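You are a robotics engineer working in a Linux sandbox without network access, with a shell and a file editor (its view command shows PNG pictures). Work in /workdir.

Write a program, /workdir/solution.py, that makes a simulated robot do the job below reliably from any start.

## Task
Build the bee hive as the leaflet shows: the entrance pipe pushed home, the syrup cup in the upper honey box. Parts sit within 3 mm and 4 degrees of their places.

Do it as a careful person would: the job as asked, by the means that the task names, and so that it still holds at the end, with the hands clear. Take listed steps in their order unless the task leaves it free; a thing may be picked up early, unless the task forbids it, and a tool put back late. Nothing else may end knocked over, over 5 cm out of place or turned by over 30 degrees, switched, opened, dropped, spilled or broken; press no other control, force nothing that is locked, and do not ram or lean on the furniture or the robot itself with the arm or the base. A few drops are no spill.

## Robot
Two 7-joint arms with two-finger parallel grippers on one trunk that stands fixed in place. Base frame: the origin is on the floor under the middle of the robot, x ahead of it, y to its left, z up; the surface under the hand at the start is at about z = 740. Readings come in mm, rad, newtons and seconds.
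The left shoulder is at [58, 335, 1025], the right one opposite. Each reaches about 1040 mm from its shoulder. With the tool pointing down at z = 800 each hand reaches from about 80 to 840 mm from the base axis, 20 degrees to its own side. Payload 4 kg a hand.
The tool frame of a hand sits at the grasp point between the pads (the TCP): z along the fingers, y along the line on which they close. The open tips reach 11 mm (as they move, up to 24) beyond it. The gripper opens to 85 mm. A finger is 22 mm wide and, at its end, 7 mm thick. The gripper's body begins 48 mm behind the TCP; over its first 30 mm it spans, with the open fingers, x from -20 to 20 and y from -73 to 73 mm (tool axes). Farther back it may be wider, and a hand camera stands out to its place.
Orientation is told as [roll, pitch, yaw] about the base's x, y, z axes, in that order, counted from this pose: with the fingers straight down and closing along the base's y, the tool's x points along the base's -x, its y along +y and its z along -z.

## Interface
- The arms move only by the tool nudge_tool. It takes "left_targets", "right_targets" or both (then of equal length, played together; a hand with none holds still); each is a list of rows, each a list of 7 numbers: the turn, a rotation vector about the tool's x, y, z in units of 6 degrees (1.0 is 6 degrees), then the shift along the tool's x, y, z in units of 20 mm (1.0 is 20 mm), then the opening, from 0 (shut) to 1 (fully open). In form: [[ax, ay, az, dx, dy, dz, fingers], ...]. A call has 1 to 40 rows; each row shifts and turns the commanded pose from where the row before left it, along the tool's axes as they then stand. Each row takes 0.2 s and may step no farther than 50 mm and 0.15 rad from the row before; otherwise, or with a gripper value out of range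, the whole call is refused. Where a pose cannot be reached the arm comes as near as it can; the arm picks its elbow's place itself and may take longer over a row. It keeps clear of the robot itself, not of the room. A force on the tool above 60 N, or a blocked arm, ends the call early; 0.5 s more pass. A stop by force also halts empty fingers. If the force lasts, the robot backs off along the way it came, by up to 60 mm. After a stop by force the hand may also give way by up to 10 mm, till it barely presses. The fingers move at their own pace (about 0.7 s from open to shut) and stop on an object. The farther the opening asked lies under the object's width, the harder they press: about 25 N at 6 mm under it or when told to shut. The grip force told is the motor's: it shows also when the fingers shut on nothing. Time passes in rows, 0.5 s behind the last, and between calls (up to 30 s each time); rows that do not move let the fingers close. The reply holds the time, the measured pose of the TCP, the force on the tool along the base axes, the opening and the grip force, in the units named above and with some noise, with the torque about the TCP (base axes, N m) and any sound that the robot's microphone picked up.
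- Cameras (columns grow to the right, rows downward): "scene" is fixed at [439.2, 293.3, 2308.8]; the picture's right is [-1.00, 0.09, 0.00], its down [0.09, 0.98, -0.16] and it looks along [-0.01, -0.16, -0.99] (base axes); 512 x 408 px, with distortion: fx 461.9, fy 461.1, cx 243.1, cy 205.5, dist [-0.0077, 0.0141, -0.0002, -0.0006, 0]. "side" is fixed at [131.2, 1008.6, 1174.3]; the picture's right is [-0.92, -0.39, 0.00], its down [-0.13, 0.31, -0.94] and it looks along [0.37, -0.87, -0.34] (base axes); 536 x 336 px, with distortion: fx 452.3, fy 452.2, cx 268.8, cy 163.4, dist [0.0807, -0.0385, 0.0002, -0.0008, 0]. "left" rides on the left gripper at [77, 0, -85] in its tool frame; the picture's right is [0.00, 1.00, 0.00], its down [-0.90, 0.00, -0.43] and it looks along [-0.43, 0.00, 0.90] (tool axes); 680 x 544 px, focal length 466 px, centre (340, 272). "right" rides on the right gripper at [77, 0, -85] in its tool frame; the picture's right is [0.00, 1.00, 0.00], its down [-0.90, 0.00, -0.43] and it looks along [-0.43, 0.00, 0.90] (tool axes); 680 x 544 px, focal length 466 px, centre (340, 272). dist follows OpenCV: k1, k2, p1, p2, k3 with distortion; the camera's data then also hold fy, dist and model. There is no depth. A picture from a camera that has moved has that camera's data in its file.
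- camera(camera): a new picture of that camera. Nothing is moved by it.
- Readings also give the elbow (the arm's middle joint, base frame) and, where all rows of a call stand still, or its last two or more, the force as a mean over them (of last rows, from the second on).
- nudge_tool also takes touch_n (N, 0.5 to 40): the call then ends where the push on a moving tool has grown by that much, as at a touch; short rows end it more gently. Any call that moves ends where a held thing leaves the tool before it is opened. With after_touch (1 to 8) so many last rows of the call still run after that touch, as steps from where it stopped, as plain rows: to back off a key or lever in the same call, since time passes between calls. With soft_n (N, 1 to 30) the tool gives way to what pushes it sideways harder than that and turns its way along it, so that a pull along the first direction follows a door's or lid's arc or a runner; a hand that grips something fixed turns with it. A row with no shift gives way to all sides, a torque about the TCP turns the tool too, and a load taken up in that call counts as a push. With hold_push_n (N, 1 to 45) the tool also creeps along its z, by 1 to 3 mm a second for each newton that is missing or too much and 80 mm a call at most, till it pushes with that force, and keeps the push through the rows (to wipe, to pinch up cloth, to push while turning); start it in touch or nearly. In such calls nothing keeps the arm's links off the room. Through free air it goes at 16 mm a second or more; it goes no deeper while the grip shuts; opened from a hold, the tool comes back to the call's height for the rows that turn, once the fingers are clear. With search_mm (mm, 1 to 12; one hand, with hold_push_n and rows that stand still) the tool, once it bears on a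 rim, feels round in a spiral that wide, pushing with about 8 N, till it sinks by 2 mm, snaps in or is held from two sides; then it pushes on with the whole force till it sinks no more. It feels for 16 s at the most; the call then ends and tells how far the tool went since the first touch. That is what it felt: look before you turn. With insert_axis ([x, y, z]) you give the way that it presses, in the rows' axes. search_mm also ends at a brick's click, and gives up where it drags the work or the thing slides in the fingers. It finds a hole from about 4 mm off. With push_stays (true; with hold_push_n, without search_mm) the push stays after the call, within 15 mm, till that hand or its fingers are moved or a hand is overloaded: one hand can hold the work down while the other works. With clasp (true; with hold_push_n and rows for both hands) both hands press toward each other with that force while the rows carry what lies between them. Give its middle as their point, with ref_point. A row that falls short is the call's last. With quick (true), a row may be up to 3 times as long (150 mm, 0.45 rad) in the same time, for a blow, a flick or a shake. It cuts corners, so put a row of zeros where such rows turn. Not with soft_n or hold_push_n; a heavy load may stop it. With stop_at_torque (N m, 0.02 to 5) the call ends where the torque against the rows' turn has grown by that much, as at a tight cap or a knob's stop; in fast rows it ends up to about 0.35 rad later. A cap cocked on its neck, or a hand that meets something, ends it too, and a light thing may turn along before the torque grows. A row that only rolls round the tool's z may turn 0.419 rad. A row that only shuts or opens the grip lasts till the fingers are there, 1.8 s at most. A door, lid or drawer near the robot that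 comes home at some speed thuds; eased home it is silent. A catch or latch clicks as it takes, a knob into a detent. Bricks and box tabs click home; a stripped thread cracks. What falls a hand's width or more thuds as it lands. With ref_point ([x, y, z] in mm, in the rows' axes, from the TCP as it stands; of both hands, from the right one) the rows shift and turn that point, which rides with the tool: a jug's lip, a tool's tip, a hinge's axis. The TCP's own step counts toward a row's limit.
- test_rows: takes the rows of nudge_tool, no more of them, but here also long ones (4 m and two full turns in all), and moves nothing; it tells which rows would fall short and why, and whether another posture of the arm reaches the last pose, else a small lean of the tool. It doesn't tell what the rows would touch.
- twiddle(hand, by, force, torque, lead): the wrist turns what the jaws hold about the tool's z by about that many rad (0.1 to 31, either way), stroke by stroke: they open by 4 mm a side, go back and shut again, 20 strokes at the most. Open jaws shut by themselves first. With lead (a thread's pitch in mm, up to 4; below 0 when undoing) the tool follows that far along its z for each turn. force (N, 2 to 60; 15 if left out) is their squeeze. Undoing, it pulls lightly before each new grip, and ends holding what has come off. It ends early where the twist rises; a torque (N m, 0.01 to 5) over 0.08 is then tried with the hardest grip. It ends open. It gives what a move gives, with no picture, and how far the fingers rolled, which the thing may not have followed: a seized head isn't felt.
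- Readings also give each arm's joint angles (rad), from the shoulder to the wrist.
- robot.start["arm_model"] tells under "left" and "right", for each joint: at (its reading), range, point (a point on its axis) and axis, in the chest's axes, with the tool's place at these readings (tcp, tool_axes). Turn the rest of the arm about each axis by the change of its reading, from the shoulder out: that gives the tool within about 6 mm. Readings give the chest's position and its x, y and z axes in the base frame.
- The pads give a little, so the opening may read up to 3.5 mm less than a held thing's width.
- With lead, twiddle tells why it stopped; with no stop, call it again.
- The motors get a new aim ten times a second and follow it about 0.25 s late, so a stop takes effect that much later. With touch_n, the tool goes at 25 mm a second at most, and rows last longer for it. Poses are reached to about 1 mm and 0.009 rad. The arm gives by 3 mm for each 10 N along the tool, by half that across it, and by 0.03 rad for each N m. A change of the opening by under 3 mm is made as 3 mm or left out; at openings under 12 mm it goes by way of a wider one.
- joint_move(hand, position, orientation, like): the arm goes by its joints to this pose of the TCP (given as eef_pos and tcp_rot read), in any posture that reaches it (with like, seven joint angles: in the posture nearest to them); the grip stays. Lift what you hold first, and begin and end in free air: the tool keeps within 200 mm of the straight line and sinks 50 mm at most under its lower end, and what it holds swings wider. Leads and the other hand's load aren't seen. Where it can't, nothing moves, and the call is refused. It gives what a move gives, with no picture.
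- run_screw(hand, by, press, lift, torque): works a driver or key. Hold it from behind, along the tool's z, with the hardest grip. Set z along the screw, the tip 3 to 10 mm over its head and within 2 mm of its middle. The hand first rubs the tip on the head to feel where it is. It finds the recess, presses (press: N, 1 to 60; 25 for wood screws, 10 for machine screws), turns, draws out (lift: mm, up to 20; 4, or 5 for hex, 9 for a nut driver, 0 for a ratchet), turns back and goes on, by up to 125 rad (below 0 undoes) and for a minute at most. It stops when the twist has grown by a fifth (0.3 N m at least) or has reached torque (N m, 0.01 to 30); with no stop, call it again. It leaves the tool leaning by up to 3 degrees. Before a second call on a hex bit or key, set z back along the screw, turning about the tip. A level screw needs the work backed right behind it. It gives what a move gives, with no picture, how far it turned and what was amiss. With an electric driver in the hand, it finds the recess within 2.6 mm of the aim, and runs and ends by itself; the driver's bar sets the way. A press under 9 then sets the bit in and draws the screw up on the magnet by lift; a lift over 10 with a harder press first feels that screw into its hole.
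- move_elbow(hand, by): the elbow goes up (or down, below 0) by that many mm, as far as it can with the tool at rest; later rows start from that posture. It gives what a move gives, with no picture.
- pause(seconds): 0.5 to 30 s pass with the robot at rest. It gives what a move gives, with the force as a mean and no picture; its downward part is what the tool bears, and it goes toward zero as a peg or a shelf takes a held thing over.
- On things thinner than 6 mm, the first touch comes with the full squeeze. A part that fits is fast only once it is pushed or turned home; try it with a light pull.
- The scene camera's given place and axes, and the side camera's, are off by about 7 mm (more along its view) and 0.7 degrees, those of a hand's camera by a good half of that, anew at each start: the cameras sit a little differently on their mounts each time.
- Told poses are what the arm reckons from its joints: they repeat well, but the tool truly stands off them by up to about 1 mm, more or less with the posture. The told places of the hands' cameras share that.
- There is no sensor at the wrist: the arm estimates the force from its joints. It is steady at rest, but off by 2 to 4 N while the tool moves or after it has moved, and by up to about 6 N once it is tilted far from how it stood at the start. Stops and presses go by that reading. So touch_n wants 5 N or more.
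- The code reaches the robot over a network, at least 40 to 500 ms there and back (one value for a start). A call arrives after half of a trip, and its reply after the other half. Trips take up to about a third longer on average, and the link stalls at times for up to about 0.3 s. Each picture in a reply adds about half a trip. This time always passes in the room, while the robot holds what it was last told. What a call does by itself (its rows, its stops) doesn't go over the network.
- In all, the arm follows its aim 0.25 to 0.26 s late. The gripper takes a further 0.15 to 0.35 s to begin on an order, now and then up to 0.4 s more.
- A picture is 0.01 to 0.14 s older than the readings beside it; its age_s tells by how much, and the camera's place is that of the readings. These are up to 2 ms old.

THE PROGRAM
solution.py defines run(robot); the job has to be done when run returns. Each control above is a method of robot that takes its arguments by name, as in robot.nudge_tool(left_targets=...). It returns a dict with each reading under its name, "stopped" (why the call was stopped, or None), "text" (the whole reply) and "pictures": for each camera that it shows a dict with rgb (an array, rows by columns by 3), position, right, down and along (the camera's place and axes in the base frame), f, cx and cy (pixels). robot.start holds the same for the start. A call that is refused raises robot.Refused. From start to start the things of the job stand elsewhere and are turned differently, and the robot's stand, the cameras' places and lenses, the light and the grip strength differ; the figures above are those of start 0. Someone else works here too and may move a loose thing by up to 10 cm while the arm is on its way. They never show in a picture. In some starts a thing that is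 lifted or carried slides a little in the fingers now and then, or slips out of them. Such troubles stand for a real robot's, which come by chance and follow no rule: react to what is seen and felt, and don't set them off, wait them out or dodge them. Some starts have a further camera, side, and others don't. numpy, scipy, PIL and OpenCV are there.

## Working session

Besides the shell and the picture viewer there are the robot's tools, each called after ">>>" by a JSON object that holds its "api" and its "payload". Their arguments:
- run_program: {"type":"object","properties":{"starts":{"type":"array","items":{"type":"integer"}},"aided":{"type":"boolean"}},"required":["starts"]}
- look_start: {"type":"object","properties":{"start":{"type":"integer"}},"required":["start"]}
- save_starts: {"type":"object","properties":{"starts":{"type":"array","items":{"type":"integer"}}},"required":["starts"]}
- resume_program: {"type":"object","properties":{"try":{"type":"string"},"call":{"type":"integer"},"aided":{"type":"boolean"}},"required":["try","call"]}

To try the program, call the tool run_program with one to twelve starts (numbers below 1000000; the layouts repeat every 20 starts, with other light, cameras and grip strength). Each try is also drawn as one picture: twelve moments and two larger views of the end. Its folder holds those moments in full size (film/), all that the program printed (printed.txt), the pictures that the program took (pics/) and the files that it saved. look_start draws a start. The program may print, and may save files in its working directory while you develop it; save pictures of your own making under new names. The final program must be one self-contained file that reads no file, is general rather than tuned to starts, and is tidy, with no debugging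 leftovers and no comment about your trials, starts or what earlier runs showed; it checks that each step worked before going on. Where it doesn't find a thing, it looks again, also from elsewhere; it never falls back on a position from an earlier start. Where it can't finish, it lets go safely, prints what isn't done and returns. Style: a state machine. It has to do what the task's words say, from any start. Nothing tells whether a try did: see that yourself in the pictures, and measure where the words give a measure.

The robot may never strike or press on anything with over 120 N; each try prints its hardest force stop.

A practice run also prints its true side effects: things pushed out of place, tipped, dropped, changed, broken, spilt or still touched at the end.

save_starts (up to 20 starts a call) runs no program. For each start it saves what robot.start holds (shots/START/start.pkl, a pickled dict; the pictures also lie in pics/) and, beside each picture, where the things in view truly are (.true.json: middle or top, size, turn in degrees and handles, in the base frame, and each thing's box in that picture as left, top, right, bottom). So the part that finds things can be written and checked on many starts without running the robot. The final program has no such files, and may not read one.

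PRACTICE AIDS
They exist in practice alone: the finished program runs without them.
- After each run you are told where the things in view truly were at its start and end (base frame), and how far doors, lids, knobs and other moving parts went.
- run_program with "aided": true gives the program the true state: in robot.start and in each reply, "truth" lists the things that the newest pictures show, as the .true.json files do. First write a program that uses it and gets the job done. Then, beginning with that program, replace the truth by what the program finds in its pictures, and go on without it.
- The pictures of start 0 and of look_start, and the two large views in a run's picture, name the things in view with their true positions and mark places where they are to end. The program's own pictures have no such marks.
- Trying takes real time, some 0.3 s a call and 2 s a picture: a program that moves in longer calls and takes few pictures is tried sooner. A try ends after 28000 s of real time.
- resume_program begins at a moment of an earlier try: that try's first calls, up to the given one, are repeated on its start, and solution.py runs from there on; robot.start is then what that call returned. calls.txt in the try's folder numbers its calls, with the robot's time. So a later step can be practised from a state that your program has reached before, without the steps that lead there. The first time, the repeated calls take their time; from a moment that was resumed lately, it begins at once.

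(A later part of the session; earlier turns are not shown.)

```bash
cd /workdir && cat src/c_fit.py src/d_find.py
```

```text
# ---------------------------------------------------------------- pictures

# Limits on a colour's tint against the table's: weights of red and of yellow, the sums for "not" and for "fully".
COLOURS = {"cedar": ((1, -0.45, 0.03, 0.08), (1, 0, 0.32, 0.22)),
           "red": ((1, -1.5, 0.25, 0.45), (1, 0, 0.12, 0.25)),
           "orange": ((1, 0, 0.18, 0.3), (1, -1.5, 0.55, 0.35)),
           "blue": ((0, 1, -0.42, -0.55), (1, 0, -0.2, -0.3)),
           "teal": ((1, 0, -0.1, -0.2), (1, -1, -0.06, -0.16)),
           "yellow": ((0, 1, 0.15, 0.3), (1, 0, 0.28, 0.2)),
           "white": ((0, 1, -0.05, -0.1), (1, -1, -0.06, 0.0), (1, 0, 0.01, -0.03))}


class View:
    """A picture with its camera's pose (x right, y down, z along the view)."""

    def __init__(self, picture, hand, mount=np.zeros(6), hiders=(), table_tint=None):
        axes = np.array([picture["right"], picture["down"], picture["along"]], float).T
        self.told = pose(picture["position"], Rotation.from_matrix(axes).as_matrix())
        self.hand, self.camera, self.hiders = hand, nudged(self.told, mount), list(hiders)
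        self.focus, self.middle = picture["f"], np.array([picture["cx"], picture["cy"]]) - 0.5
        rgb = np.asarray(picture["rgb"], np.float32)
        self.size = np.array(rgb.shape[1::-1])
        opponent = np.array([[1 / 3, 1 / 3, 1 / 3], [1.2, -1.2, 0], [0.3, 0.6, -0.9]], np.float32)
        self.channels = cv2.GaussianBlur(rgb, (0, 0), 0.7) @ opponent.T
        self.tints = -np.diff(np.log(cv2.GaussianBlur(rgb, (0, 0), 1.0) + 8), axis=-1)
        self.table_tint = self.wood_tint() if table_tint is None else table_tint

    def wood_tint(self):
        """The commonest brownish tint (log of red over green, and of green over blue)."""
        tints = self.tints[::4, ::4].reshape(-1, 2)
        counts, reds, yellows = np.histogram2d(*tints.T, bins=60, range=((0.05, 0.65), (0.2, 0.8)))
        i, j = np.unravel_index(ndimage.gaussian_filter(counts, 1.5).argmax(), counts.shape)
        return np.array([reds[i], yellows[j]], np.float32) + 0.005

    def colour(self, name):
        """How much each pixel has the named colour, from 0 to 1."""
        red, yellow = np.moveaxis(self.tints - self.table_tint, -1, 0)
        share = np.float32(1)
        for of_red, of_yellow, none, full in COLOURS[name]:
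            share = share * np.clip((of_red * red + of_yellow * yellow - none) / (full - none), 0, 1)
        return share * (self.channels[..., 0] > 45) if name == "white" else share

    def project(self, points):
        local = carry(inverse(self.camera), points)
        return local[..., :2] / np.maximum(local[..., 2:], 1e-3) * self.focus + self.middle

    def shows(self, points, bodies=(), border=3):
        """Which points lie in the picture with none of the (shape, pose) bodies in front."""
        pixels = self.project(points)
        shown = ((pixels >= border) & (pixels < self.size - 1 - border)).all(-1)
        shown[shown] = ~hidden(points[shown], self.camera[:3, 3], list(bodies) + self.hiders)
        return shown


def hidden(points, eye, bodies, skin=0.12):
    """Which points have a solid between them and the eye."""
    blocked = np.zeros(len(points), bool)
    for shape, place in bodies:
        back = inverse(place)
        starts = carry(back, points)
        rays = carry(back, eye) - starts
        for normals, offsets, _ in shape.solids:
            room, rate = offsets - skin - starts @ normals.T, rays @ normals.T
            limit = room / np.where(np.abs(rate) < 1e-9, 1e-9, rate)
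            enter = np.where(rate < -1e-9, limit, 0).max(1, initial=0)
            leave = np.where(rate >= -1e-9, limit, 1).min(1, initial=1)
            blocked |= enter < leave
    return blocked


def sample(image, pixels):
    flat = np.asarray(pixels, np.float32).reshape(pixels.shape[0], -1, 2)
    values = cv2.remap(image, flat, None, cv2.INTER_LINEAR, borderMode=cv2.BORDER_REPLICATE)
    return values.reshape(pixels.shape[:-1] + image.shape[2:])


class Outline:
    """The edge points of a shape that a view should show, and how they move with the shape's pose."""

    def __init__(self, view, shape, place, others=(), keep=None):
        rows = shape.edges
        spine, along, radius, facing = rows[:, :3], rows[:, 3:6], rows[:, 6:7], rows[:, 7:10]
        eye = carry(inverse(place), view.camera[:3, 3])
        across = unit(np.cross(along, eye - spine))
        crease = (radius[:, 0] > 0) & ((np.cross(across, along) * facing).sum(1) > 0.76)
        local = spine + radius * np.where(crease[:, None], facing, across)
        if keep is None:
            keep = ~facing.any(1) | crease | ((np.sign(radius) * across * facing).sum(1) > 0.68)
            keep[keep] = view.shows(carry(place, local[keep]), [(shape, place), *others])
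        self.keep, self.local, self.tags, self.soft = keep, local[keep], rows[keep, 10], crease[keep]
        self.pixels = view.project(carry(place, self.local))
        slopes = np.stack([view.project(carry(place, self.local + 0.1 * axis)) - self.pixels
                           for axis in np.eye(3)], -1) / 0.1
        self.tangents = unit(np.einsum("nij,nj->ni", slopes, along[keep]))
        self.normals = self.tangents[:, ::-1] * (1, -1)
        by_shift = np.einsum("ni,nij->nj", self.normals, slopes)
        self.jacobian = np.hstack([by_shift, np.cross(self.local, by_shift)])
        self.view = view

    def profiles(self, reach):
        """Edge strength across each point, in half pixels from -reach to reach."""
        steps = np.arange(-2 * reach - 1, 2 * reach + 2) / 2
        line = self.pixels[:, None] + steps[:, None] * self.normals[:, None]
        width = np.where(self.tags == PEG, 0.5, 1.5)[:, None, None] * self.tangents[:, None]
        colours = sum(sample(self.view.channels, line + k * width) for k in (-1, 0, 1)) / 3
        level = ndimage.uniform_filter1d(colours[..., 0], 13, axis=1, mode="nearest")[:, 1:-1] + 25
        return np.linalg.norm(colours[:, 2:] - colours[:, :-2], axis=-1) / level

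    def crowding(self):
        """Low weight for points on a soft crease or with another edge of the shape right beside them."""
        gaps = self.pixels[None] - self.pixels[:, None]
        sideways = np.abs((gaps * self.normals[:, None]).sum(-1))
        lengthways = np.abs((gaps * self.tangents[:, None]).sum(-1))
        parallel = np.abs(self.tangents @ self.tangents.T) > 0.95
        apart = np.linalg.norm(self.local[None] - self.local[:, None], axis=-1) > 12
        return np.where((parallel & apart & (sideways < 3) & (lengthways < 5)).any(1), 0.15, 1 - 0.6 * self.soft)

    def matches(self, reach):
        """The offset of the best nearby edge from each point, and how clear that edge is (0 to 1)."""
        strength = self.profiles(reach + 1)
        before, here, after = strength[:, :-2], strength[:, 1:-1], strength[:, 2:]
        offsets = (np.arange(here.shape[1]) - (here.shape[1] - 1) / 2) / 2
        worth = np.where((here >= before) & (here > after), here, 0) * np.exp(-(offsets / reach) ** 2)
        best = np.arange(len(worth)), worth.argmax(1)
        bend = np.minimum(before[best] - 2 * here[best] + after[best], -1e-6)
        offset = offsets[best[1]] + np.clip((before[best] - after[best]) / (4 * bend), -0.25, 0.25)
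        return offset, np.where(worth[best] > 0, clearness(here[best]), 0)


def clearness(strength):
    return strength ** 2 / (strength ** 2 + 0.03 ** 2)


class Fit:
    """A shape's pose as fitted to a picture, with the share of its edges that were found."""

    def __init__(self, place, support=0.0, count=0, information=np.zeros((6, 6)), tag_support=(0, 0, 0)):
        self.place, self.support, self.count = place, support, count
        self.information, self.tag_support, self.presence, self.quality = information, tag_support, 0.0, 0.0


def coarse_step(outline, directions):
    """The mix of the given pose steps (each from -1 to 1) that lays the outline on the most edges."""
    moves = outline.jacobian @ directions.T
    spans = np.percentile(np.abs(moves), 90, axis=0)
    reach = int(min(60, np.abs(moves).sum(1).max() + 2))
    coarseness = max(1.5, (np.prod(2 * spans + 1) / 6000) ** (1 / len(spans)))
    worth = clearness(outline.profiles(reach) / 2)
    worth = ndimage.gaussian_filter1d(worth, 0.8 * coarseness, axis=1)
    grid = np.array(list(itertools.product(
        *[np.linspace(-1, 1, 2 * int(np.ceil(span / coarseness)) + 1) for span in spans])), np.float32)
    columns = np.clip(np.rint(2 * (grid @ moves.T.astype(np.float32) + reach)), 0, 4 * reach).astype(np.int32)
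    scores = worth[np.arange(len(moves)), columns] @ outline.crowding()
    return grid[np.argmax(scores * (1 - 0.02 * (grid ** 2).sum(1)))] @ directions


def fit_shape(view, shape, start, spread, search=None, others=()):
    """Fits a shape's edges to the picture.

    spread holds the expected error of the start pose (six values, or six rows of pose steps);
    search holds the pose steps over which a coarse search is made first.
    """
    spread = np.diag(spread) if np.ndim(spread) == 1 else spread
    prior = np.linalg.inv(spread.T @ spread)
    place, outline = start, Outline(view, shape, start, others)
    if len(outline.pixels) < 12:
        return Fit(start)
    if search is not None:
        place = nudged(place, coarse_step(outline, search))
    keep = None
    for reach, fresh in ((4, True), (3, False), (3, False), (2, True), (2, False), (2, False)):
        outline = Outline(view, shape, place, others, None if fresh else keep)
        if len(outline.pixels) < 12:
            return Fit(start)
        if fresh:
            keep, crowding = outline.keep, outline.crowding()
        offset, clear = outline.matches(reach)
        step, anchor = np.zeros(6), prior @ step_between(place, start)
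        for _ in range(4):
            miss = offset - outline.jacobian @ step
            weight = crowding * clear / (1 + (miss / (0.3 * reach)) ** 2) ** 2
            information = outline.jacobian.T * weight @ outline.jacobian
            step = np.linalg.solve(information + prior, outline.jacobian.T @ (weight * offset) + anchor)
        place = nudged(place, step)
    found = clear * np.exp(-0.5 * (miss / 0.8) ** 2)
    by_tag = [found[outline.tags == tag].sum() / max(4, (outline.tags == tag).sum()) for tag in range(3)]
    return Fit(place, np.average(found, weights=crowding), len(found), information, by_tag)


# ---------------------------------------------------------------- finding things

PLAN_PITCH = 3.0
PLAN_X, PLAN_Y = np.arange(120, 1200, PLAN_PITCH), np.arange(-900, 900, PLAN_PITCH)
PLAN_POINTS = grid(PLAN_X, PLAN_Y, [0])

# kind: the colour of its top, the height of that, and how often that top repeats in a full turn (0: round)
TOPS = {"floor": ("cedar", 22, 2), "nest": ("cedar", 49, 4), "brood": ("cedar", 39, 4), "honey": ("cedar", 31, 4),
        "roof": ("red", 38, 2), "cup": ("red", 17, 0), "cover": ("blue", 14, 0), "pipe": ("orange", 15, 0)}
FLAT_SPREAD = np.array([8, 8, 3, 0.005, 0.005, 0.1])


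def surface(points, bodies, margin=0.0):
    """The top of the highest body under or over each point, with the bodies grown sideways by margin."""
    top = np.full(len(points), -np.inf)
    for shape, place in bodies:
        near = np.flatnonzero(np.linalg.norm(points[:, :2] - place[:2, 3], axis=1) < shape.radius + margin)
        for normals, offsets, _ in shape.solids if len(near) else ():
            normals = normals @ place[:3, :3].T
            room = (offsets + normals @ place[:3, 3] + margin * np.linalg.norm(normals[:, :2], axis=1)
                    - points[near, :2] @ normals[:, :2].T)
            rising = np.where(np.abs(normals[:, 2]) < 1e-6, 1e-6, normals[:, 2])
            high, low = (room / rising)[:, rising > 0].min(1), (room / rising)[:, rising < 0].max(1)
            top[near] = np.maximum(top[near], np.where(high >= low, high, -np.inf))
    return top


def plan_view(view, colour, z):
    """The picture laid on a level plane: 1 where it has the colour, -1 where not, 0 where it shows nothing."""
    points = PLAN_POINTS + z * Z
    shown = view.shows(points)
    plan = np.zeros(len(points), np.float32)
    values = cv2.GaussianBlur(view.colour(colour), (0, 0), 1.0)
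    plan[shown] = 2 * ndimage.map_coordinates(values, view.project(points[shown]).T[::-1], order=1) - 1
    return plan.reshape(len(PLAN_X), len(PLAN_Y))


@functools.lru_cache(maxsize=None)
def stencils(kind):
    """For each yaw, weights that are positive on the thing's coloured top and negative round it."""
    repeats = TOPS[kind][2] if kind in TOPS else 1
    reach = int((SHAPES[kind].radius + 16 if repeats else 33) / PLAN_PITCH)
    steps = np.arange(-reach, reach + 1) * PLAN_PITCH
    yaws = np.arange(0, 2 * np.pi / repeats - 1e-6, 5 * DEG) if repeats else [0.0]
    points, result = grid(steps, steps, [0]), []
    for yaw in yaws:
        if repeats:
            inside = surface(points, [(SHAPES[kind], turn(yaw * Z))]) > 10
        else:
            inside = np.linalg.norm(points, axis=1) < {"cup": 17, "cover": 11, "pipe": 13}[kind]
        inside = inside.reshape(len(steps), -1)
        distance = ndimage.distance_transform_edt(~inside) * PLAN_PITCH
        around = (distance > (0 if repeats else 6)) & (distance < 16)
        result.append((yaw, (inside / inside.sum() - around / around.sum()).astype(np.float32) / 2))
    return result


def peaks(plan, patterns, count, least):
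    """The best (score, x, y, yaw) matches of the patterns in a plan."""
    if not plan.any():
        return []
    box = ndimage.find_objects((plan != 0).astype(int))[0]
    scores = np.array([cv2.filter2D(plan[box], -1, weights, borderType=cv2.BORDER_CONSTANT) for _, weights in patterns])
    best = scores.max(0)
    tops = np.argwhere((best == ndimage.maximum_filter(best, 21)) & (best > least))
    found = [(best[i, j], PLAN_X[box[0]][i], PLAN_Y[box[1]][j], patterns[scores[:, i, j].argmax()][0]) for i, j in tops]
    return sorted(found, reverse=True)[:count]


def colour_match(view, shape, place, others=()):
    """How well the shape's spots have their colours: the worst colour counts, and a hidden one as middling."""
    points, facing = carry(place, shape.spots[:, :3]), shape.spots[:, 3:] @ place[:3, :3].T
    shown, names = view.shows(points, [(shape, place), *others]), np.array(shape.colours)
    shown &= ~facing.any(1) | ((facing * unit(view.camera[:3, 3] - points)).sum(1) > 0.2)
    pixels, shares = view.project(points), []
    for name in set(shape.colours):
        values = sample(cv2.dilate(view.colour(name), np.ones((5, 5))), pixels[None])[0][shown & (names == name)]
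        shares.append((values.sum() + 1.4) / (len(values) + 2))
    return min(shares)


def level_search(shift_range, turn_range):
    return np.diag([shift_range, shift_range, 0, 0, 0, turn_range])[[0, 1, 5]]


def peg_evidence(view, shape, place, others=()):
    outline = Outline(view, shape, place, others)
    pegs = outline.tags == PEG
    if not pegs.any():
        return 0.0
    offset, clear = outline.matches(2)
    return float((clear * np.exp(-0.5 * (offset / 0.8) ** 2) - 0.35)[pegs].sum())


def twins(kind, place):
    """The poses in which a part looks as it does at place, but for its pegs or their holes."""
    if kind == "floor":
        return [place, place @ shift(y=-35.4) @ turn(np.pi * Z)]
    return [place @ turn(k * QUARTER * Z) for k in range(4 if kind in (*BOXES, "cover") else 1)]


def rate(view, kind, fit, others=()):
    """Rates from 0 to 1 how well the picture bears out that a thing is there, and that it is of this kind."""
    shape = SHAPES[kind]
    keyed = min(1, fit.tag_support[KEY] / 0.55) if (shape.edges[:, 10] == KEY).any() else 1
    colour = colour_match(view, shape, fit.place, others)
    fit.presence = fit.support * np.sqrt(min(1, colour / 0.7))
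    fit.quality = fit.support * keyed * np.sqrt(colour)
    return fit


def share_shown(view, kind, place, others=()):
    return view.shows(carry(place, SHAPES[kind].skin + 0.5 * Z), others).mean()


def detect(view, kind, table_z, others=()):
    """Fits of the things in the picture that may be of this kind, standing on the table."""
    colour, height, _ = TOPS[kind]
    turns, turn_range = {"cover": (np.arange(5) * 18, 10), "pipe": (np.arange(12) * 30, 16),
                         "roof": ((0, 90), 4), "floor": ((0, 90), 4)}.get(kind, ((0,), 4))
    search, fits = level_search(6, turn_range * DEG)[:2 if kind == "cup" else 3], []
    for _, x, y, yaw in peaks(plan_view(view, colour, table_z + height), stencils(kind), 3, 0.33):
        centred = shift(*-middle_of(kind, np.eye(4))[:2])
        starts = [upright(x, y, table_z, yaw) @ inverse(centred) @ turn(more * DEG * Z) @ centred for more in turns]
        fit = max((fit_shape(view, SHAPES[kind], start, FLAT_SPREAD, search, others) for start in starts),
                  key=lambda fit: fit.support)
        if all(norm((fit.place - other.place)[:3, 3]) > 5 for other in fits):
            fits.append(rate(view, kind, fit, others))
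    return fits


def overlap(kind, place, part):
    reach = sum({"cup": 15, "pipe": 10}.get(name, 58) for name in (kind, part.kind))
    return norm((middle_of(kind, place) - part.middle())[:2]) < reach


def recognise(views, wanted, table_z, known=()):
    """The parts of the wanted kinds that stand on the table in the pictures, beside those already known."""
    groups, wanted, found = [], list(wanted), []
    for kind in sorted(set(wanted)):
        seen = [(view, fit.place, fit.quality * share_shown(view, kind, fit.place))
                for view in views for fit in detect(view, kind, table_z, bodies_of(known))]
        seen = [entry for entry in seen if entry[2] > 0.25]
        for _, place, worth in seen:
            mates = [entry for entry in seen if norm(middle_of(kind, entry[1]) - middle_of(kind, place)) < 16]
            groups.append((sum(entry[2] ** 3 for entry in mates) + worth ** 3, kind, place, mates))
    for worth, kind, place, mates in sorted(groups, key=lambda group: -group[0]):
        if worth > 0.2 and kind in wanted and not any(overlap(kind, place, part) for part in [*known, *found]):
            def evidence(guess):
                return sum(peg_evidence(view, SHAPES[kind], min(twins(kind, seen_at),
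                                                                key=lambda twin: angle_between(twin, guess)))
                           for view, seen_at, _ in mates)
            wanted.remove(kind)
            found.append(Part(kind, max(twins(kind, place), key=evidence)))
            found[-1].worth = worth  #dbg
    return found


def find_leaflet(views, table_z):
    """A list with the leaflet, found by the white of its foot, or an empty one."""
    plans = np.array([plan_view(view, "white", table_z) for view in views])
    plan = plans.sum(0) / np.maximum((plans != 0).sum(0), 1).astype(np.float32)
    steps = np.arange(-90, 91) * PLAN_PITCH
    patterns = []
    for yaw in np.arange(-140, -39, 2) * DEG:
        x, y, _ = carry(turn(-yaw * Z), grid(steps, steps, [0])).T.reshape(3, len(steps), -1)
        inside = (np.abs(x) < 210) & (y > 0) & (y < 40)
        around = (np.abs(x) < 255) & (y > -30) & (y < 40) & ~inside
        patterns.append((yaw, (inside / inside.sum() - around / around.sum()).astype(np.float32) / 2))
    return [Part("leaflet", upright(x, y, table_z, yaw)) for _, x, y, yaw in peaks(plan, patterns, 1, 0.3)]


def calibrate(parts, views, table_z):
    """Finds how each hand's camera sits on its mount, and the table's height, from parts seen several times.

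    Returns the mounts by hand and the height, and moves parts and cameras to where the pictures agree.
    """
    large = [part for part in parts if part.kind not in ("cup", "pipe")]
    sightings, least_noise = [], np.diag([0.35, 0.35, 0.35, 0.003, 0.003, 0.0015]) ** 2
    for (index, part), view in itertools.product(enumerate(large), views):
        if share_shown(view, part.kind, part.place) > 0.6:
            fit = fit_shape(view, part.shape, part.place, np.array([8, 8, 8, 0.05, 0.05, 0.1]),
                            level_search(10, 2 * DEG), bodies_of(other for other in parts if other is not part))
            if fit.support > 0.6:
                weight = np.linalg.inv(np.linalg.inv(fit.information + 1e-3 * np.eye(6)) + least_noise)
                sightings.append((index, HANDS.index(view.hand), view.told, inverse(view.camera) @ fit.place,
                                  np.linalg.cholesky(weight).T))
    scales = np.array([3, 3, 6, 0.006, 0.006, 0.006, 0.7, 0.7, 0.7] * 2 + [3] + [10, 10, 0.05] * len(large))

    def unpack(values):
        """Each hand's mount and the offset of its reckoning, the table's height, and the parts' poses."""
        values = values * scales
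        places = [upright(part.place[0, 3] + x, part.place[1, 3] + y, table_z + values[18], yaw_of(part.place) + yaw)
                  for part, (x, y, yaw) in zip(large, values[19:].reshape(-1, 3))]
        return *np.hsplit(values[:18].reshape(2, 9), [6]), table_z + values[18], places

    def misses(values):
        mounts, offsets, _, places = unpack(values)
        rows = [root @ step_between(pose(offsets[hand]) @ nudged(told, mounts[hand]) @ seen, places[index])
                for index, hand, told, seen, root in sightings]
        return np.concatenate([values] + [row * (1 + row @ row / 6) ** -0.3 for row in rows])

    result = optimize.least_squares(misses, np.zeros(len(scales)), max_nfev=25)
    mounts, _, height, places = unpack(result.x)
    for part, place in zip(large, places):
        part.place = place
    for view in views:
        view.camera = nudged(view.told, mounts[HANDS.index(view.hand)])
    print("   cal", len(sightings), "rms", np.sqrt(np.mean(result.fun ** 2)).round(2), "z", round(height, 2), np.round(mounts * [1, 1, 1, 57.3, 57.3, 57.3], 2).tolist())  #dbg
    return mounts, height
```

```bash
cd /workdir && cat src/e_arm.py src/f_plan.py
```

```text
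# ---------------------------------------------------------------- arms

DOWN = turn(np.pi * Y)
OPEN = 85.0
UPPER_ARM, FOREARM, WRIST_TO_TCP = 420.8, 314.3, 309.5
CAMERA_AT, SIGHT = np.array([77.0, 0, -85.0]), np.array([-np.sin(16 * DEG), 0, np.cos(16 * DEG)])


class Setback(Exception):
    """A step did not go as planned."""


def tool_pose(position, heading, lean=0.0):
    """A tool that points down with its camera toward heading, its wrist leaning away from the camera."""
    return upright(*position, heading + np.pi) @ turn(lean * Y) @ DOWN


def viewing_pose(target, distance, heading, lean):
    """A tool pose that has the target in the part of the picture that the fingers leave free."""
    return tool_pose(target, heading, lean) @ shift(*-(CAMERA_AT + distance * SIGHT))


def raised(matrix, height):
    return shift(z=height) @ matrix


def split(tool):
    """The tool's orientation as the camera's heading and a swing out of the vertical."""
    level = tool @ inverse(DOWN)
    heading = yaw_of(level) + np.pi
    return heading, Rotation.from_matrix((turn((np.pi - heading) * Z) @ level)[:3, :3]).as_rotvec()


def between(start, end, pitch=40.0, long_way=False):
    """Tool poses from start (left out) to end, along a straight line."""
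    (heading, swing), (end_heading, end_swing) = split(start), split(end)
    roll = wrap(end_heading - heading)
    roll -= 2 * np.pi * np.sign(roll) * long_way
    first, last = start[:3, 3], end[:3, 3]
    count = int(np.ceil(max(norm(last - first) / pitch, (abs(roll) + norm(end_swing - swing)) / 0.13, 1)))
    return [upright(*(first + k * (last - first)), heading + k * roll + np.pi)
            @ turn(swing + k * (end_swing - swing)) @ DOWN for k in np.arange(1, count + 1) / count]


def hand_skin(opening):
    return np.vstack([finger_shape(round(opening)).skin, WRIST.skin])


class Arm:
    """One arm with its gripper and hand camera. aim is the pose that it was last told to take."""

    def __init__(self, robot, reading, name):
        self.robot, self.reading, self.name, self.side = robot, reading, name, 1 if name == "left" else -1
        chest = pose(reading["chest position"], np.array(reading["chest axes"]).T)
        self.shoulder = carry(chest, reading["arm_model"][name]["point"][1])
        self.aim, self.opening, self.bias = self.tool(), OPEN, np.zeros(6)
        self.mount, self.table_tint = np.zeros(6), None
        self.rest = tool_pose((330, self.side * 430, TABLE_Z + 350), self.side * 20 * DEG)

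    def call(self, control, **arguments):
        reply = getattr(self.robot, control)(**arguments)
        self.reading.update(reply)
        DBG.reply(self, control, reply)  #dbg
        return reply

    def tool(self):
        rotation = Rotation.from_euler("xyz", self.reading[self.name + "_tcp_rot"]).as_matrix()
        return pose(self.reading[self.name + "_eef_pos"], rotation) @ DOWN

    def gap(self):
        return float(self.reading[self.name + "_finger_gap"])

    def force(self):
        return np.array(self.reading[self.name + "_force"], float)

    def fingers(self):
        return finger_shape(int(np.clip(round(self.gap()), 0, OPEN))), self.tool()

    def look(self, hiders=()):
        picture = self.call("camera", camera=self.name)["pictures"][self.name]
        return View(picture, self.name, self.mount, [self.fingers(), *hiders], self.table_tint)

    def posture(self, tool):
        """The elbow, the wrist, the wrist's bend and its roll with the elbow up and a little outward."""
        wrist = tool[:3, 3] - WRIST_TO_TCP * tool[:3, 2]
        span, along = norm(wrist - self.shoulder), unit(wrist - self.shoulder)
        up = unit(Z - along[2] * along)
        out = 0.96 * up + 0.28 * self.side * unit(np.array([-along[1], along[0], 0]))
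        ahead = np.clip((UPPER_ARM ** 2 - FOREARM ** 2 + span ** 2) / (2 * span), -UPPER_ARM, UPPER_ARM)
        elbow = self.shoulder + ahead * along + np.sqrt(UPPER_ARM ** 2 - ahead ** 2) * out
        forearm = unit(wrist - elbow) @ tool[:3, :3]
        return elbow, wrist, np.arccos(forearm[2]), np.arctan2(forearm[1], forearm[0])

    def strain(self, tool):
        """How near the pose brings the arm to its limits: 0 is easy, over 1 is out of reach."""
        _, wrist, bend, roll = self.posture(tool)
        span = norm(wrist - self.shoulder)
        return max(0, (span - 640) / 80, (360 - span) / 80, (bend - 1.7) / 0.25, (0.55 - bend) / 0.3,
                   (abs(roll) - 2.2) / 0.6)

    def balls(self, tool):
        """Middles and radii of balls that cover the hand and the forearm."""
        elbow, wrist, _, _ = self.posture(tool)
        hand = carry(tool, [(0, 0, 0), (0, 35, -50), (0, -35, -50), (70, 0, -95)])
        links = np.vstack([np.linspace(carry(tool, -95 * Z), wrist, 6), np.linspace(wrist, elbow, 7)])
        return np.vstack([hand, links]), np.array([32, 40, 40, 42] + [50] * len(links))

    def distance(self, tool, other, other_tool):
        """The room between this arm and the other one."""
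        (mine, my_radii), (theirs, their_radii) = self.balls(tool), other.balls(other_tool)
        return (np.linalg.norm(mine[:, None] - theirs, axis=-1) - my_radii[:, None] - their_radii).min()

    def way(self, start, end, pitch=40.0):
        """Poses from start to end, rolling the way round that keeps the wrist off its stop."""
        poses = between(start, end, pitch)
        if len(poses) > 3 and np.abs(np.unwrap([self.posture(tool)[3] for tool in [start] + poses])).max() > np.pi:
            return between(start, end, pitch, long_way=True)
        return poses

    def route(self, corners, skin, bodies, lowest):
        """Poses that go up, along the corners and down, keeping the skin (tool frame) over bodies and lowest."""
        poses, heights = corners[:1], []
        for start, end in zip(corners, corners[1:]):
            poses += self.way(start, end, 25.0)
        for tool in poses:
            points = carry(tool, skin)
            needed = np.maximum(surface(points, bodies, 18.0) + 20, lowest)
            heights.append(tool[2, 3] + max(0, (needed - points[:, 2]).max()))
        inner = np.array(heights)
        inner[1:-1] = ndimage.maximum_filter1d(inner, 3)[1:-1]
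        steps = np.abs(np.arange(len(poses))[:, None] - np.arange(len(poses)))
        heights = np.maximum((inner - 25.0 * steps).max(1), np.minimum(np.maximum.accumulate(inner),
                                                                       np.maximum.accumulate(inner[::-1])[::-1]))
        return [raised(tool, height - tool[2, 3]) for tool, height in zip(poses, heights)] + corners[-1:]

    def rows(self, poses):
        return [[*map(float, step[3:] / (6 * DEG)), *map(float, step[:3] / 20), self.opening / OPEN]
                for step in map(step_between, [self.aim] + poses[:-1], poses)]

    def play(self, poses, **options):
        """Runs through the poses and comes to rest; returns why the arm stopped early, or None."""
        poses = poses + poses[-1:]
        for first in range(0, len(poses), 40):
            batch = poses[first:first + 40]
            stopped = self.call("nudge_tool", **{self.name + "_targets": self.rows(batch)}, **options)["stopped"]
            self.aim = self.tool() if stopped or "hold_push_n" in options else batch[-1]
            if stopped:
                return stopped
        return None

    def move(self, *waypoints, pitch=40.0, **options):
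        poses = [self.aim]
        for waypoint in waypoints:
            if norm(step_between(poses[-1], waypoint)) > 1e-3:
                poses += between(poses[-1], waypoint, pitch)
        return self.play(poses[1:] or poses, **options)

    def go(self, *waypoints, pitch=40.0):
        """Moves through free air and makes sure that the hand arrived."""
        for points in (waypoints, waypoints[-1:]):
            stopped = self.move(*points, pitch=pitch)
            if stopped:
                raise Setback(f"the {self.name} hand was stopped: {stopped}")
            self.bias, miss = np.zeros(6), step_between(self.tool(), self.aim)
            if norm(miss[:3]) < 5 and norm(miss[3:]) < 0.03:
                return
            self.aim = self.tool()
        DBG.log(self.reading["text"].split("elbow")[1 + (self.side < 0)][:300], self.reading[self.name + "_joint angles"])  #dbg
        raise Setback(f"the {self.name} hand falls short of its place")

    def creep(self, goal, touch, learn=True):
        """Moves slowly, ending at a touch, and learns by how much the arm stands off its aim."""
        stopped = self.move(nudged(goal, self.bias), pitch=4.0, touch_n=touch)
        if learn and not stopped:
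            self.bias = self.bias + 0.7 * step_between(self.tool(), goal)
        return stopped

    def set_fingers(self, opening):
        if opening != self.opening:
            self.opening = float(opening)
            self.play([self.aim])

    def unwind(self):
        """Goes to the place of rest by the joints, into the posture with the elbow up."""
        _, wrist, bend, roll = self.posture(self.rest)
        bearing = np.arctan2(*(wrist - self.shoulder)[1::-1])
        angles = Rotation.from_matrix((self.rest @ inverse(DOWN))[:3, :3]).as_euler("xyz")
        self.call("joint_move", hand=self.name, position=self.rest[:3, 3].tolist(), orientation=angles.tolist(),
                  like=[float(q) for q in (-self.side * bearing - 0.2, 0.3, -0.3, 1.6, 0.1, bend, -self.side * roll)])
        self.aim = self.tool()


# ---------------------------------------------------------------- choosing grips

# kind: the width between the pads, and the lowest height on the part that the finger tips may take
GRIPS = {"nest": (18.1, 25.0), "brood": (18.1, 16.0), "honey": (18.1, 8.5), "cup": (34.0, 9.0), "cover": (21.4, 5.0),
         "roof": (18.1, 48.5), "pipe": (24.0, 3.0)}
PIPE_RUN = 33.0             # from where the pipe hangs before the hole to where it is home
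HOVER = 45.0
Plan = collections.namedtuple("Plan", "cost arm take grip seat hold")


def opening_for(kind):
    return GRIPS[kind][0] + 16


@functools.lru_cache(maxsize=None)
def grips(kind):
    """The ways to hold a part: the tool's pose in the part's frame when taking it and once held, and a cost.

    The two differ where the hand leans sideways to reach farther: the part then swings into line with the pads.
    """
    width, lowest = GRIPS[kind]
    top = 20.0 if kind == "cover" else HEIGHT[kind]
    if kind in BOXES:
        spots = [(carry(turn(k * QUARTER * Z), WALL * Y)[:2], (k + flip) * QUARTER, cost)
                 for k, cost in enumerate((0, 0.15, 0.35, 0.15)) for flip in (0, 2)]
    elif kind == "roof":
        spots = [((0, 0), QUARTER, 0), ((0, 0), -QUARTER, 0)]
    elif kind == "pipe":
        spots = [((0, y), side * QUARTER, 0.15 * (1 + side) + cost) for side in (-1, 1) for y, cost in ((-6.5, 0), (-11, 1))]
    else:
        spots = [((0, 0), heading, 0) for heading in np.arange(16) * np.pi / 8]
    result = []
    for (spot, heading, cost), lean in itertools.product(spots, np.arange(-20, 41, 10) * DEG):
        middle = (lowest + top) / 2
        to_tip = (middle - lowest - 11 * abs(np.sin(lean))) / np.cos(lean)
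        grip = tool_pose((*spot, middle), heading, lean) @ shift(z=to_tip - finger_reach(width))
        pads = shift(z=finger_reach(width) - to_tip)
        for swing in np.array((0, -5, 5, -10, 10) if kind in ("roof", "pipe") else (0,)) * DEG:
            take = grip @ pads @ turn(swing * X) @ inverse(pads)
            result.append((take, grip, cost + 2.0 * lean ** 2 + 7.0 * abs(swing)))
    return result


def clear(points, bodies, margin):
    return (points[:, 2] > surface(points, bodies, margin) + min(margin, 4) / 2).all()


def crowding(kind, place, grip, others, table_z, beside=()):
    """The cost of taking or leaving a part there from above: nothing with room to spare, endless with none.

    The fingers are meant to come close to the part itself and to the bodies beside.
    """
    points = carry(place @ grip, hand_skin(opening_for(kind)))
    if points[:, 2].min() < table_z + 1.0 or not clear(points, [(SHAPES[kind], place), *beside], 1.5):
        return np.inf
    if not clear(points, [body for body in others if body[0] is SHAPES["leaflet"]], 12.0):
        return np.inf
    return next((cost for margin, cost in ((14.0, 0.0), (7.0, 0.3), (3.0, 1.0)) if clear(points, others, margin)),
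                np.inf)


class Planner:
    """Chooses the hand and the grip that can both take a part and set it down."""

    def __init__(self, arms, table_z, tops):
        self.arms, self.table_z, self.failed = arms, table_z, []
        self.table = ConvexHull(tops[:, :2]).equations

    def other(self, arm):
        return self.arms[arm is self.arms[0]]

    def effort(self, arm, tool, lift=70):
        strain = max(arm.strain(tool), arm.strain(raised(tool, lift)) if lift else 0)
        return strain ** 2 + max(0, -arm.side * tool[1, 3] / 400) ** 2 if strain < 1 else np.inf

    def passable(self, arm, kind, grip, start, end, others):
        skin = np.vstack([hand_skin(GRIPS[kind][0]), carry(inverse(grip), SHAPES[kind].skin)])
        route, other = arm.route([start, end], skin, others, self.table_z + 80), self.other(arm)
        return all(arm.strain(tool) < 1.15 and arm.distance(tool, other, other.rest) > 15 for tool in route)

    def holds(self, arm, tools, nest, others):
        """The cheapest (cost, grip) by which the other hand can hold the nest box while this one takes the poses."""
        holder, best = self.other(arm), (np.inf, None)
        for _, grip, cost in grips("nest"):
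            tool = nest @ grip
            cost = cost / 4 + self.effort(holder, tool) / 2
            if cost < best[0]:
                room = min(holder.distance(tool, arm, pose_) for pose_ in tools)
                cost += max(0, 1 - room / 60) if room > 12 else np.inf
            if cost < best[0]:
                best = min(best, (cost + crowding("nest", nest, grip, others, self.table_z), grip), key=lambda b: b[0])
        return best

    def plan(self, kind, place, seats, others, nest=None, limit=np.inf, favourite=None):
        """The cheapest plan to bring a part to one of the seats, or None. With nest, it slides into that box."""
        options, best = [], None
        apart = [body for body in others if body[1] is not nest]
        beside = [body for body in others if body[1] is nest]
        for arm, (take, grip, cost) in itertools.product(self.arms, grips(kind)):
            cost += self.effort(arm, place @ take) + 0.4 * sum(arm is a and take is t for a, t in self.failed)
            cost += 0.5 * (favourite not in (None, arm))
            if cost < limit:
                options += [(cost + self.effort(arm, seat @ grip), arm, take, grip, seat) for seat in seats]
        for cost, arm, take, grip, seat in sorted(options, key=lambda option: option[0]):
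            if cost >= limit:
                break
            entry, hold = seat if nest is None else seat @ shift(y=-PIPE_RUN), None
            cost += crowding(kind, place, take, apart, self.table_z, beside)
            if cost < limit:
                cost += max(crowding(kind, end, grip, apart, self.table_z, beside) for end in (seat, entry))
            if cost < limit and nest is not None:
                if not clear(carry(entry, SHAPES[kind].skin), apart, 2.0):
                    continue
                extra, hold = self.holds(arm, [seat @ grip, raised(entry @ grip, 100)], nest, apart)
                cost += min(extra, 6.0)
            if cost < limit and self.passable(arm, kind, grip, place @ take, entry @ grip, others):
                limit, best = cost, Plan(cost, arm, take, grip, seat, hold)
        return best

    def confirmed(self, plan, place, entry):
        """Whether the robot agrees that the hand reaches all along the plan."""
        arm, take, end = plan.arm, place @ plan.take, entry @ plan.grip
        corners = [arm.aim, raised(take, HOVER), take, raised(take, HOVER), raised(end, HOVER), end]
        poses = [arm.aim]
        for start, goal in zip(corners, corners[1:]):
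            poses += arm.way(start, goal, 100.0)[::-4][::-1]
        reply = arm.robot.test_rows(**{arm.name + "_targets": arm.rows(poses[1:41])})
        if "fall short" in reply["text"]: DBG.log(reply["text"][:300])  #dbg
        return "fall short" not in reply["text"]

    def free_places(self, kind, others, toward):
        """Poses on the table with room all round, the nearest to a point first."""
        corners = SHAPES[kind].skin[:, :2]
        low, high = corners.min(0), corners.max(0)
        footprint = grid(np.linspace(low[0], high[0], 7), np.linspace(low[1], high[1], 7), [0])
        spots = grid(np.arange(240, 840, 30), np.arange(-540, 541, 30), [self.table_z])
        used = []
        for spot in sorted(spots, key=lambda spot: norm(spot[:2] - toward)):
            if all(norm(spot - other) > 70 for other in used):
                places = [upright(*spot, yaw) for yaw in np.arange(8) * np.pi / 4]
                places = [place for place, points in ((place, carry(place, footprint)) for place in places)
                          if (points[:, :2] @ self.table[:, :2].T + self.table[:, 2] < 0).all()
                          and np.isinf(surface(points, others, 25.0)).all()]
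                if places:
                    used.append(spot)
                    yield places

    def stopover(self, kind, place, seats, others, nest=None, limit=np.inf, favourite=None):
        """The cheapest plan to set the part down where a second grip can take it on to its seat, or None."""
        best = None
        for places in itertools.islice(self.free_places(kind, others, (440, seats[0][1, 3] / 2)), 8):
            for spot in places[:1 if kind == "cup" else None]:
                onward = self.plan(kind, spot, seats, others, nest, limit)
                first = onward and self.plan(kind, place, places if kind == "cup" else [spot], others, None,
                                             limit - onward.cost, favourite)
                if first:
                    limit = first.cost + onward.cost
                    best = first._replace(cost=limit)
        return best
```

```bash
cd /workdir && sed -n 1,300p src/g_build.py
```

```text
# ---------------------------------------------------------------- the job

STEPS = ("floor", "nest", "pipe", "brood", "honey", "honey", "cup", "cover", "roof")
NAMES = {"floor": "hive floor", "nest": "nest box", "pipe": "entrance pipe", "brood": "brood box",
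         "honey": "honey box", "cup": "syrup cup", "cover": "inner cover", "roof": "roof"}
STOREY = {"floor": 22.0, "nest": 49.7, "brood": 39.7, "honey": 31.7, "cover": 3.1}
PIPE_HOME = shift(0, -76.1, 11.5)
PIPE_NECK = shift(0, 10.85, 11.85)          # where the pipe leaves its head
PIPE_DROOP = 4 * DEG                        # the play in the hole lets the head sink by that much
SETBACKS_PER_STEP = 7

# Views of the left half of the table, mirrored for the right: x and y looked at, heading and lean in degrees.
FIRST_SWEEP = ((560, 520, 90, 10), (560, 300, 90, 10), (560, 80, 90, 10), (760, 100, 0, 30), (760, 440, 0, 30),
               (520, 420, -90, 0), (400, 150, -30, 10))
SECOND_SWEEP = ((380, 560, 60, 10), (640, 680, 45, 25), (900, 520, 10, 35), (880, 240, -10, 35), (660, 240, -45, 15),
                (560, -20, -40, 15), (320, 300, -90, 0), (300, 0, -70, 10))


class Builder:
    """The state machine. Each state is a method that returns the next state, or raises Setback."""

    def __init__(self, robot):
        reading = dict(robot.start)
        self.refused = robot.Refused
        self.arms = [Arm(robot, reading, name) for name in HANDS]
        self.table_z, self.planner = TABLE_Z, None
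        self.built, self.loose, self.leaflet = [], [], []
        self.part = self.plan = None        # the part in work and the plan for it
        self.held = None                    # its pose in the tool frame while it is in the hand
        self.origin = None                  # where it was taken from
        self.final = True                   # whether the plan takes it to the hive or to a stopover
        self.setbacks = 0

    def run(self):
        state = self.survey
        while state:
            DBG.state(self, state)  #dbg
            try:
                state = state()
            except (Setback, self.refused) as trouble:
                print(f"Setback: {trouble}")
                self.setbacks += 1
                state = self.recover if self.setbacks <= SETBACKS_PER_STEP else self.give_up

    # ------------------------------------------------------------ states

    def survey(self):
        """Finds all parts and the leaflet, and calibrates the hand cameras on them."""
        for arm in self.arms:
            arm.go(raised(arm.aim, max(0, arm.rest[2, 3] - arm.aim[2, 3])))
            arm.unwind()
        views = self.sweep(FIRST_SWEEP)
        parts = recognise(views, STEPS, self.table_z)
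        if len(parts) < len(STEPS):
            views += self.sweep(SECOND_SWEEP)
            parts = recognise(views, STEPS, self.table_z)
        if not any(part.kind == "floor" for part in parts):
            raise Setback("the hive floor is not to be seen")
        for _ in range(2):
            mounts, self.table_z = calibrate(parts, views, self.table_z)
        for arm, mount in zip(self.arms, mounts):
            arm.mount = mount
        for part in parts:
            part.place[2, 3] = self.table_z
        self.built = [part for part in parts if part.kind == "floor"]
        self.loose = [part for part in parts if part.kind != "floor"]
        self.leaflet = find_leaflet(views, self.table_z)
        self.planner = Planner(self.arms, self.table_z, np.vstack([carry(p.place, p.shape.skin) for p in parts]))
        return self.choose

    def choose(self):
        """Picks the next part of the leaflet and a plan for it."""
        if len(self.built) == len(STEPS):
            return self.finish
        kind = STEPS[len(self.built)]
        for part in [part for part in self.loose if not part.sure]:
            self.sight(self.nearest_arm(part.middle()), part, needed=part is self.part)
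        if self.part is None:
            if sum(part.kind == kind for part in self.loose) < STEPS[len(self.built):].count(kind):
                self.loose += recognise(self.sweep(FIRST_SWEEP + SECOND_SWEEP), [kind], self.table_z, self.things())
            choices = [part for part in self.loose if part.kind == kind]
            if not choices:
                raise Setback(f"no {NAMES[kind]} is to be seen")
            self.part = min(choices, key=lambda part: norm(part.middle() - self.built[0].middle()))
        self.make_plan()
        return self.inspect

    def inspect(self):
        """Measures the hive and the part with the hand that is to do the work."""
        plan, before = self.plan, (self.carrier().place, self.part.place)
        self.send_to_rest(self.planner.other(plan.arm))
        if self.final:
            self.sight(plan.arm, self.carrier(), plan.seat @ plan.grip)
        self.sight(plan.arm, self.part, self.part.place @ plan.take)
        changes = map(step_between, before, (self.carrier().place, self.part.place))
        if any(norm(step[:3]) > 12 or norm(step[3:]) > 0.15 for step in changes) \
                or not all(part.sure for part in self.loose):
            return self.choose
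        self.make_plan(plan.arm)
        return self.pick

    def pick(self):
        """Takes the part, and looks whether it hangs in the hand as it should."""
        arm, part = self.plan.arm, self.part
        self.take_hold(arm, part, self.plan.take)
        self.origin = part.place
        along_pads = step_between(part.place @ self.plan.take, arm.tool()) * (1, 0, 1, 0, 1, 0)
        self.held = inverse(nudged(self.plan.grip, along_pads))
        if self.final and self.in_entrance():
            return self.brace
        arm.go(raised(arm.aim, 20), pitch=7.0)
        arm.go(raised(arm.aim, 30), pitch=15.0)
        self.examine(arm)
        return self.bring

    def bring(self):
        """Carries the part to just over its place, and checks both."""
        arm = self.plan.arm
        self.travel(arm, self.tool_for(raised(self.entry(), HOVER)))
        if self.final and self.part.kind == "pipe":
            return self.brace
        self.examine(arm, self.final)
        return self.set_down

    def set_down(self):
        """Lowers the part until it bears on its seat, over the pegs or into the ring."""
        arm, small = self.plan.arm, self.part.kind in ("cup", "pipe")
        heights = (25, 15, 10) if small or not self.final else (32, 23, 18)
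        for attempt in range(3):
            if attempt:
                arm.go(self.tool_for(raised(self.seat(), HOVER)), pitch=10.0)
                self.examine(arm, self.final)
            if any(arm.creep(self.tool_for(raised(self.seat(), height)), 12) for height in heights):
                self.check_grip(arm)
                continue
            DBG.aligned(self)  #dbg
            arm.creep(self.tool_for(raised(self.seat(), -4)), 22 if self.final and not small else 10, learn=False)
            self.check_grip(arm)
            if self.final and attempt and self.height_left() > 2.5:
                arm.play([arm.aim], hold_push_n=10, search_mm=3, insert_axis=(-Z @ arm.aim[:3, :3]).tolist())
            DBG.log("left", round(self.height_left(), 1), "F", arm.force().round(0))  #dbg
            if self.height_left() < 2.5:
                return self.release
        raise Setback(f"the {NAMES[self.part.kind]} does not go down onto its place")

    def brace(self):
        """Holds the nest box down by a wall with the other hand, so that the hive cannot slide."""
        if self.plan.hold is not None:
            holder = self.planner.other(self.plan.arm)
            self.take_hold(holder, self.carrier(), self.plan.hold)
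            holder.move(raised(holder.aim, -2))
        return self.push_home

    def push_home(self):
        """Slides the pipe into the entrance until its head bears on the wall."""
        arm = self.plan.arm
        for first_force in (14, 25, 45):
            self.examine(arm, True)
            if not self.in_entrance():
                if any(arm.creep(self.tool_for(raised(self.entry(), height)), 12) for height in (12, 0)):
                    raise Setback("the way before the entrance is blocked")
                self.examine(arm, True)
                arm.creep(self.tool_for(self.entry()), 12)
                DBG.aligned(self)  #dbg
            if self.slide_in(arm, first_force):
                self.let_go(self.planner.other(arm))
                arm.move(shift(*1.5 * self.seat()[:3, 1]) @ arm.aim)
                return self.release
            arm.go(self.tool_for(self.entry()), pitch=4.0)
        raise Setback("the pipe does not enter its hole")

    def release(self):
        """Takes the load off the hand, opens it and draws it off upward."""
        arm = self.plan.arm
        self.part.place = self.seat() if self.final else levelled(arm.tool() @ self.held)
        if not self.final:
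            self.part.place[2, 3] = self.table_z
        if not self.in_entrance():
            arm.move(nudged(arm.tool(), arm.bias))
        self.let_go(arm)
        if self.final:
            return self.verify
        self.part.sure = False
        return self.choose

    def verify(self):
        """Looks whether the part sits where the leaflet shows it."""
        arm, part, small = self.plan.arm, self.part, self.part.kind in ("cup", "pipe")
        for attempt in range(2):
            view = self.look_at(arm, part, arm.aim, 170 if small else 250, again=attempt > 0)
            if small:
                self.refine(view, self.carrier())
            if part.kind == "pipe":
                fit, miss = self.gauge_pipe(view)
            else:
                spread = np.array([3, 3, 1.5 if small else 3, 0.03, 0.03, 0.04])
                fit = self.fit(view, part, self.seat(), spread, level_search(5, 2 * DEG))
                miss = step_between(self.seat(), fit.place)
            DBG.log("verify", DBG.fmt(miss), round(fit.presence, 2), fit.count, DBG.true(part.kind, fit.place))  #dbg
            limits = {"pipe": (2.5, 2.2, 2.5, 0.14, 0.06, 0.05), "cup": (2.5, 2.5, 3, 0.07, 0.07, 7)}
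            if fit.presence > 0.5 and (np.abs(miss) < limits.get(part.kind, (4.5, 4.5, 3, 0.04, 0.04, 0.05))).all():
                break
        else:
            raise Setback(f"the {NAMES[part.kind]} does not sit right")
        print(f"The {NAMES[part.kind]} is in place.")
        part.place = self.seat() if small else levelled(fit.place)
        self.loose.remove(part)
        self.built.append(part)
        self.part, self.setbacks, self.planner.failed = None, 0, []
        DBG.errors(self)  #dbg
        return self.choose

    def recover(self):
        """Frees the hands, setting down what is still held, and starts the step anew."""
        if self.planner is None:
            return self.survey
        if self.plan:
            arm = self.plan.arm
            self.planner.failed.append((arm, self.plan.take))
            self.let_go(self.planner.other(arm))
            if self.held is not None and self.gripping(arm, self.part) and not self.in_entrance():
                return self.put_aside
            if self.held is not None and not self.in_entrance():
                self.part.place = levelled(arm.tool() @ self.held)
                self.part.place[2, 3] = self.table_z
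            self.let_go(arm)
        if self.part:
            self.part.sure = False
        return self.choose

    def put_aside(self):
        """Carries the part in the hand to a free place on the table."""
        arm, others = self.plan.arm, self.bodies(self.part)
        spots = itertools.islice(self.planner.free_places(self.part.kind, others, self.origin[:2, 3]), 6)
        costs = [(self.planner.effort(arm, spot @ self.plan.grip) + norm(spot - self.origin) / 300
                  + crowding(self.part.kind, spot, self.plan.grip, others, self.table_z), spot)
                 for places in spots for spot in places]
        cost, spot = min(costs, key=lambda entry: entry[0], default=(np.inf, None))
        self.plan, self.final = self.plan._replace(seat=spot if np.isfinite(cost) else self.origin), False
        return self.bring

    def give_up(self):
        """Lowers what is held until it rests, lets go, and tells what is not done."""
        print("Not done: " + ", ".join(NAMES[kind] for kind in STEPS[len(self.built):]) + ".")
        for arm in self.arms:
            with contextlib.suppress(Setback, self.refused):
                if self.held is not None and arm is self.plan.arm and not self.in_entrance():
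                    self.travel(arm, self.tool_for(raised(self.origin, HOVER)))
            with contextlib.suppress(Setback, self.refused):
                if self.held is not None and arm is self.plan.arm and not self.in_entrance():
                    arm.creep(raised(arm.aim, self.table_z - (arm.aim @ self.held)[2, 3]), 10)
                self.let_go(arm)
                self.send_to_rest(arm)
        return None

    def finish(self):
        for arm in self.arms:
            self.send_to_rest(arm)
        print("The hive is built.")
        return None

    # ------------------------------------------------------------ what is where

    def things(self):
        return self.built + self.loose + self.leaflet

    def bodies(self, without=None):
        in_hand = self.part if self.held is not None else None
        return bodies_of(thing for thing in self.things() if thing is not without and thing is not in_hand)

    def carrier(self):
        """The built part that the next one goes onto or into."""
        return next(part for part in reversed(self.built) if part.kind in STOREY)

    def seats(self):
        carrier, kind = self.carrier(), self.part.kind
        if kind == "pipe":
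            return [carrier.place @ PIPE_HOME]
        count = {"cup": 16, "roof": 2}.get(kind, 1)
        height = PLATE if kind == "cup" else STOREY[carrier.kind]
        return [carrier.place @ upright(0, 0, height, 2 * np.pi * k / count) for k in range(count)]

    def seat(self):
        """Where the plan takes the part, by the newest measure of the hive."""
        if not self.final:
            return self.plan.seat
        return min(self.seats(), key=lambda seat: angle_between(seat, self.plan.seat))

    def entry(self):
        return self.seat() @ shift(y=-PIPE_RUN) if self.final and self.part.kind == "pipe" else self.seat()

    def in_entrance(self):
        if self.part.kind != "pipe" or self.carrier().kind != "nest":
            return False
        place = self.part.place if self.held is None else self.plan.arm.tool() @ self.held
        x, y, z = step_between(self.seats()[0], place)[:3]
        return abs(x) < 4 and abs(z) < 5 and -23 < y < 5

    def tool_for(self, place):
        return place @ inverse(self.held)
```

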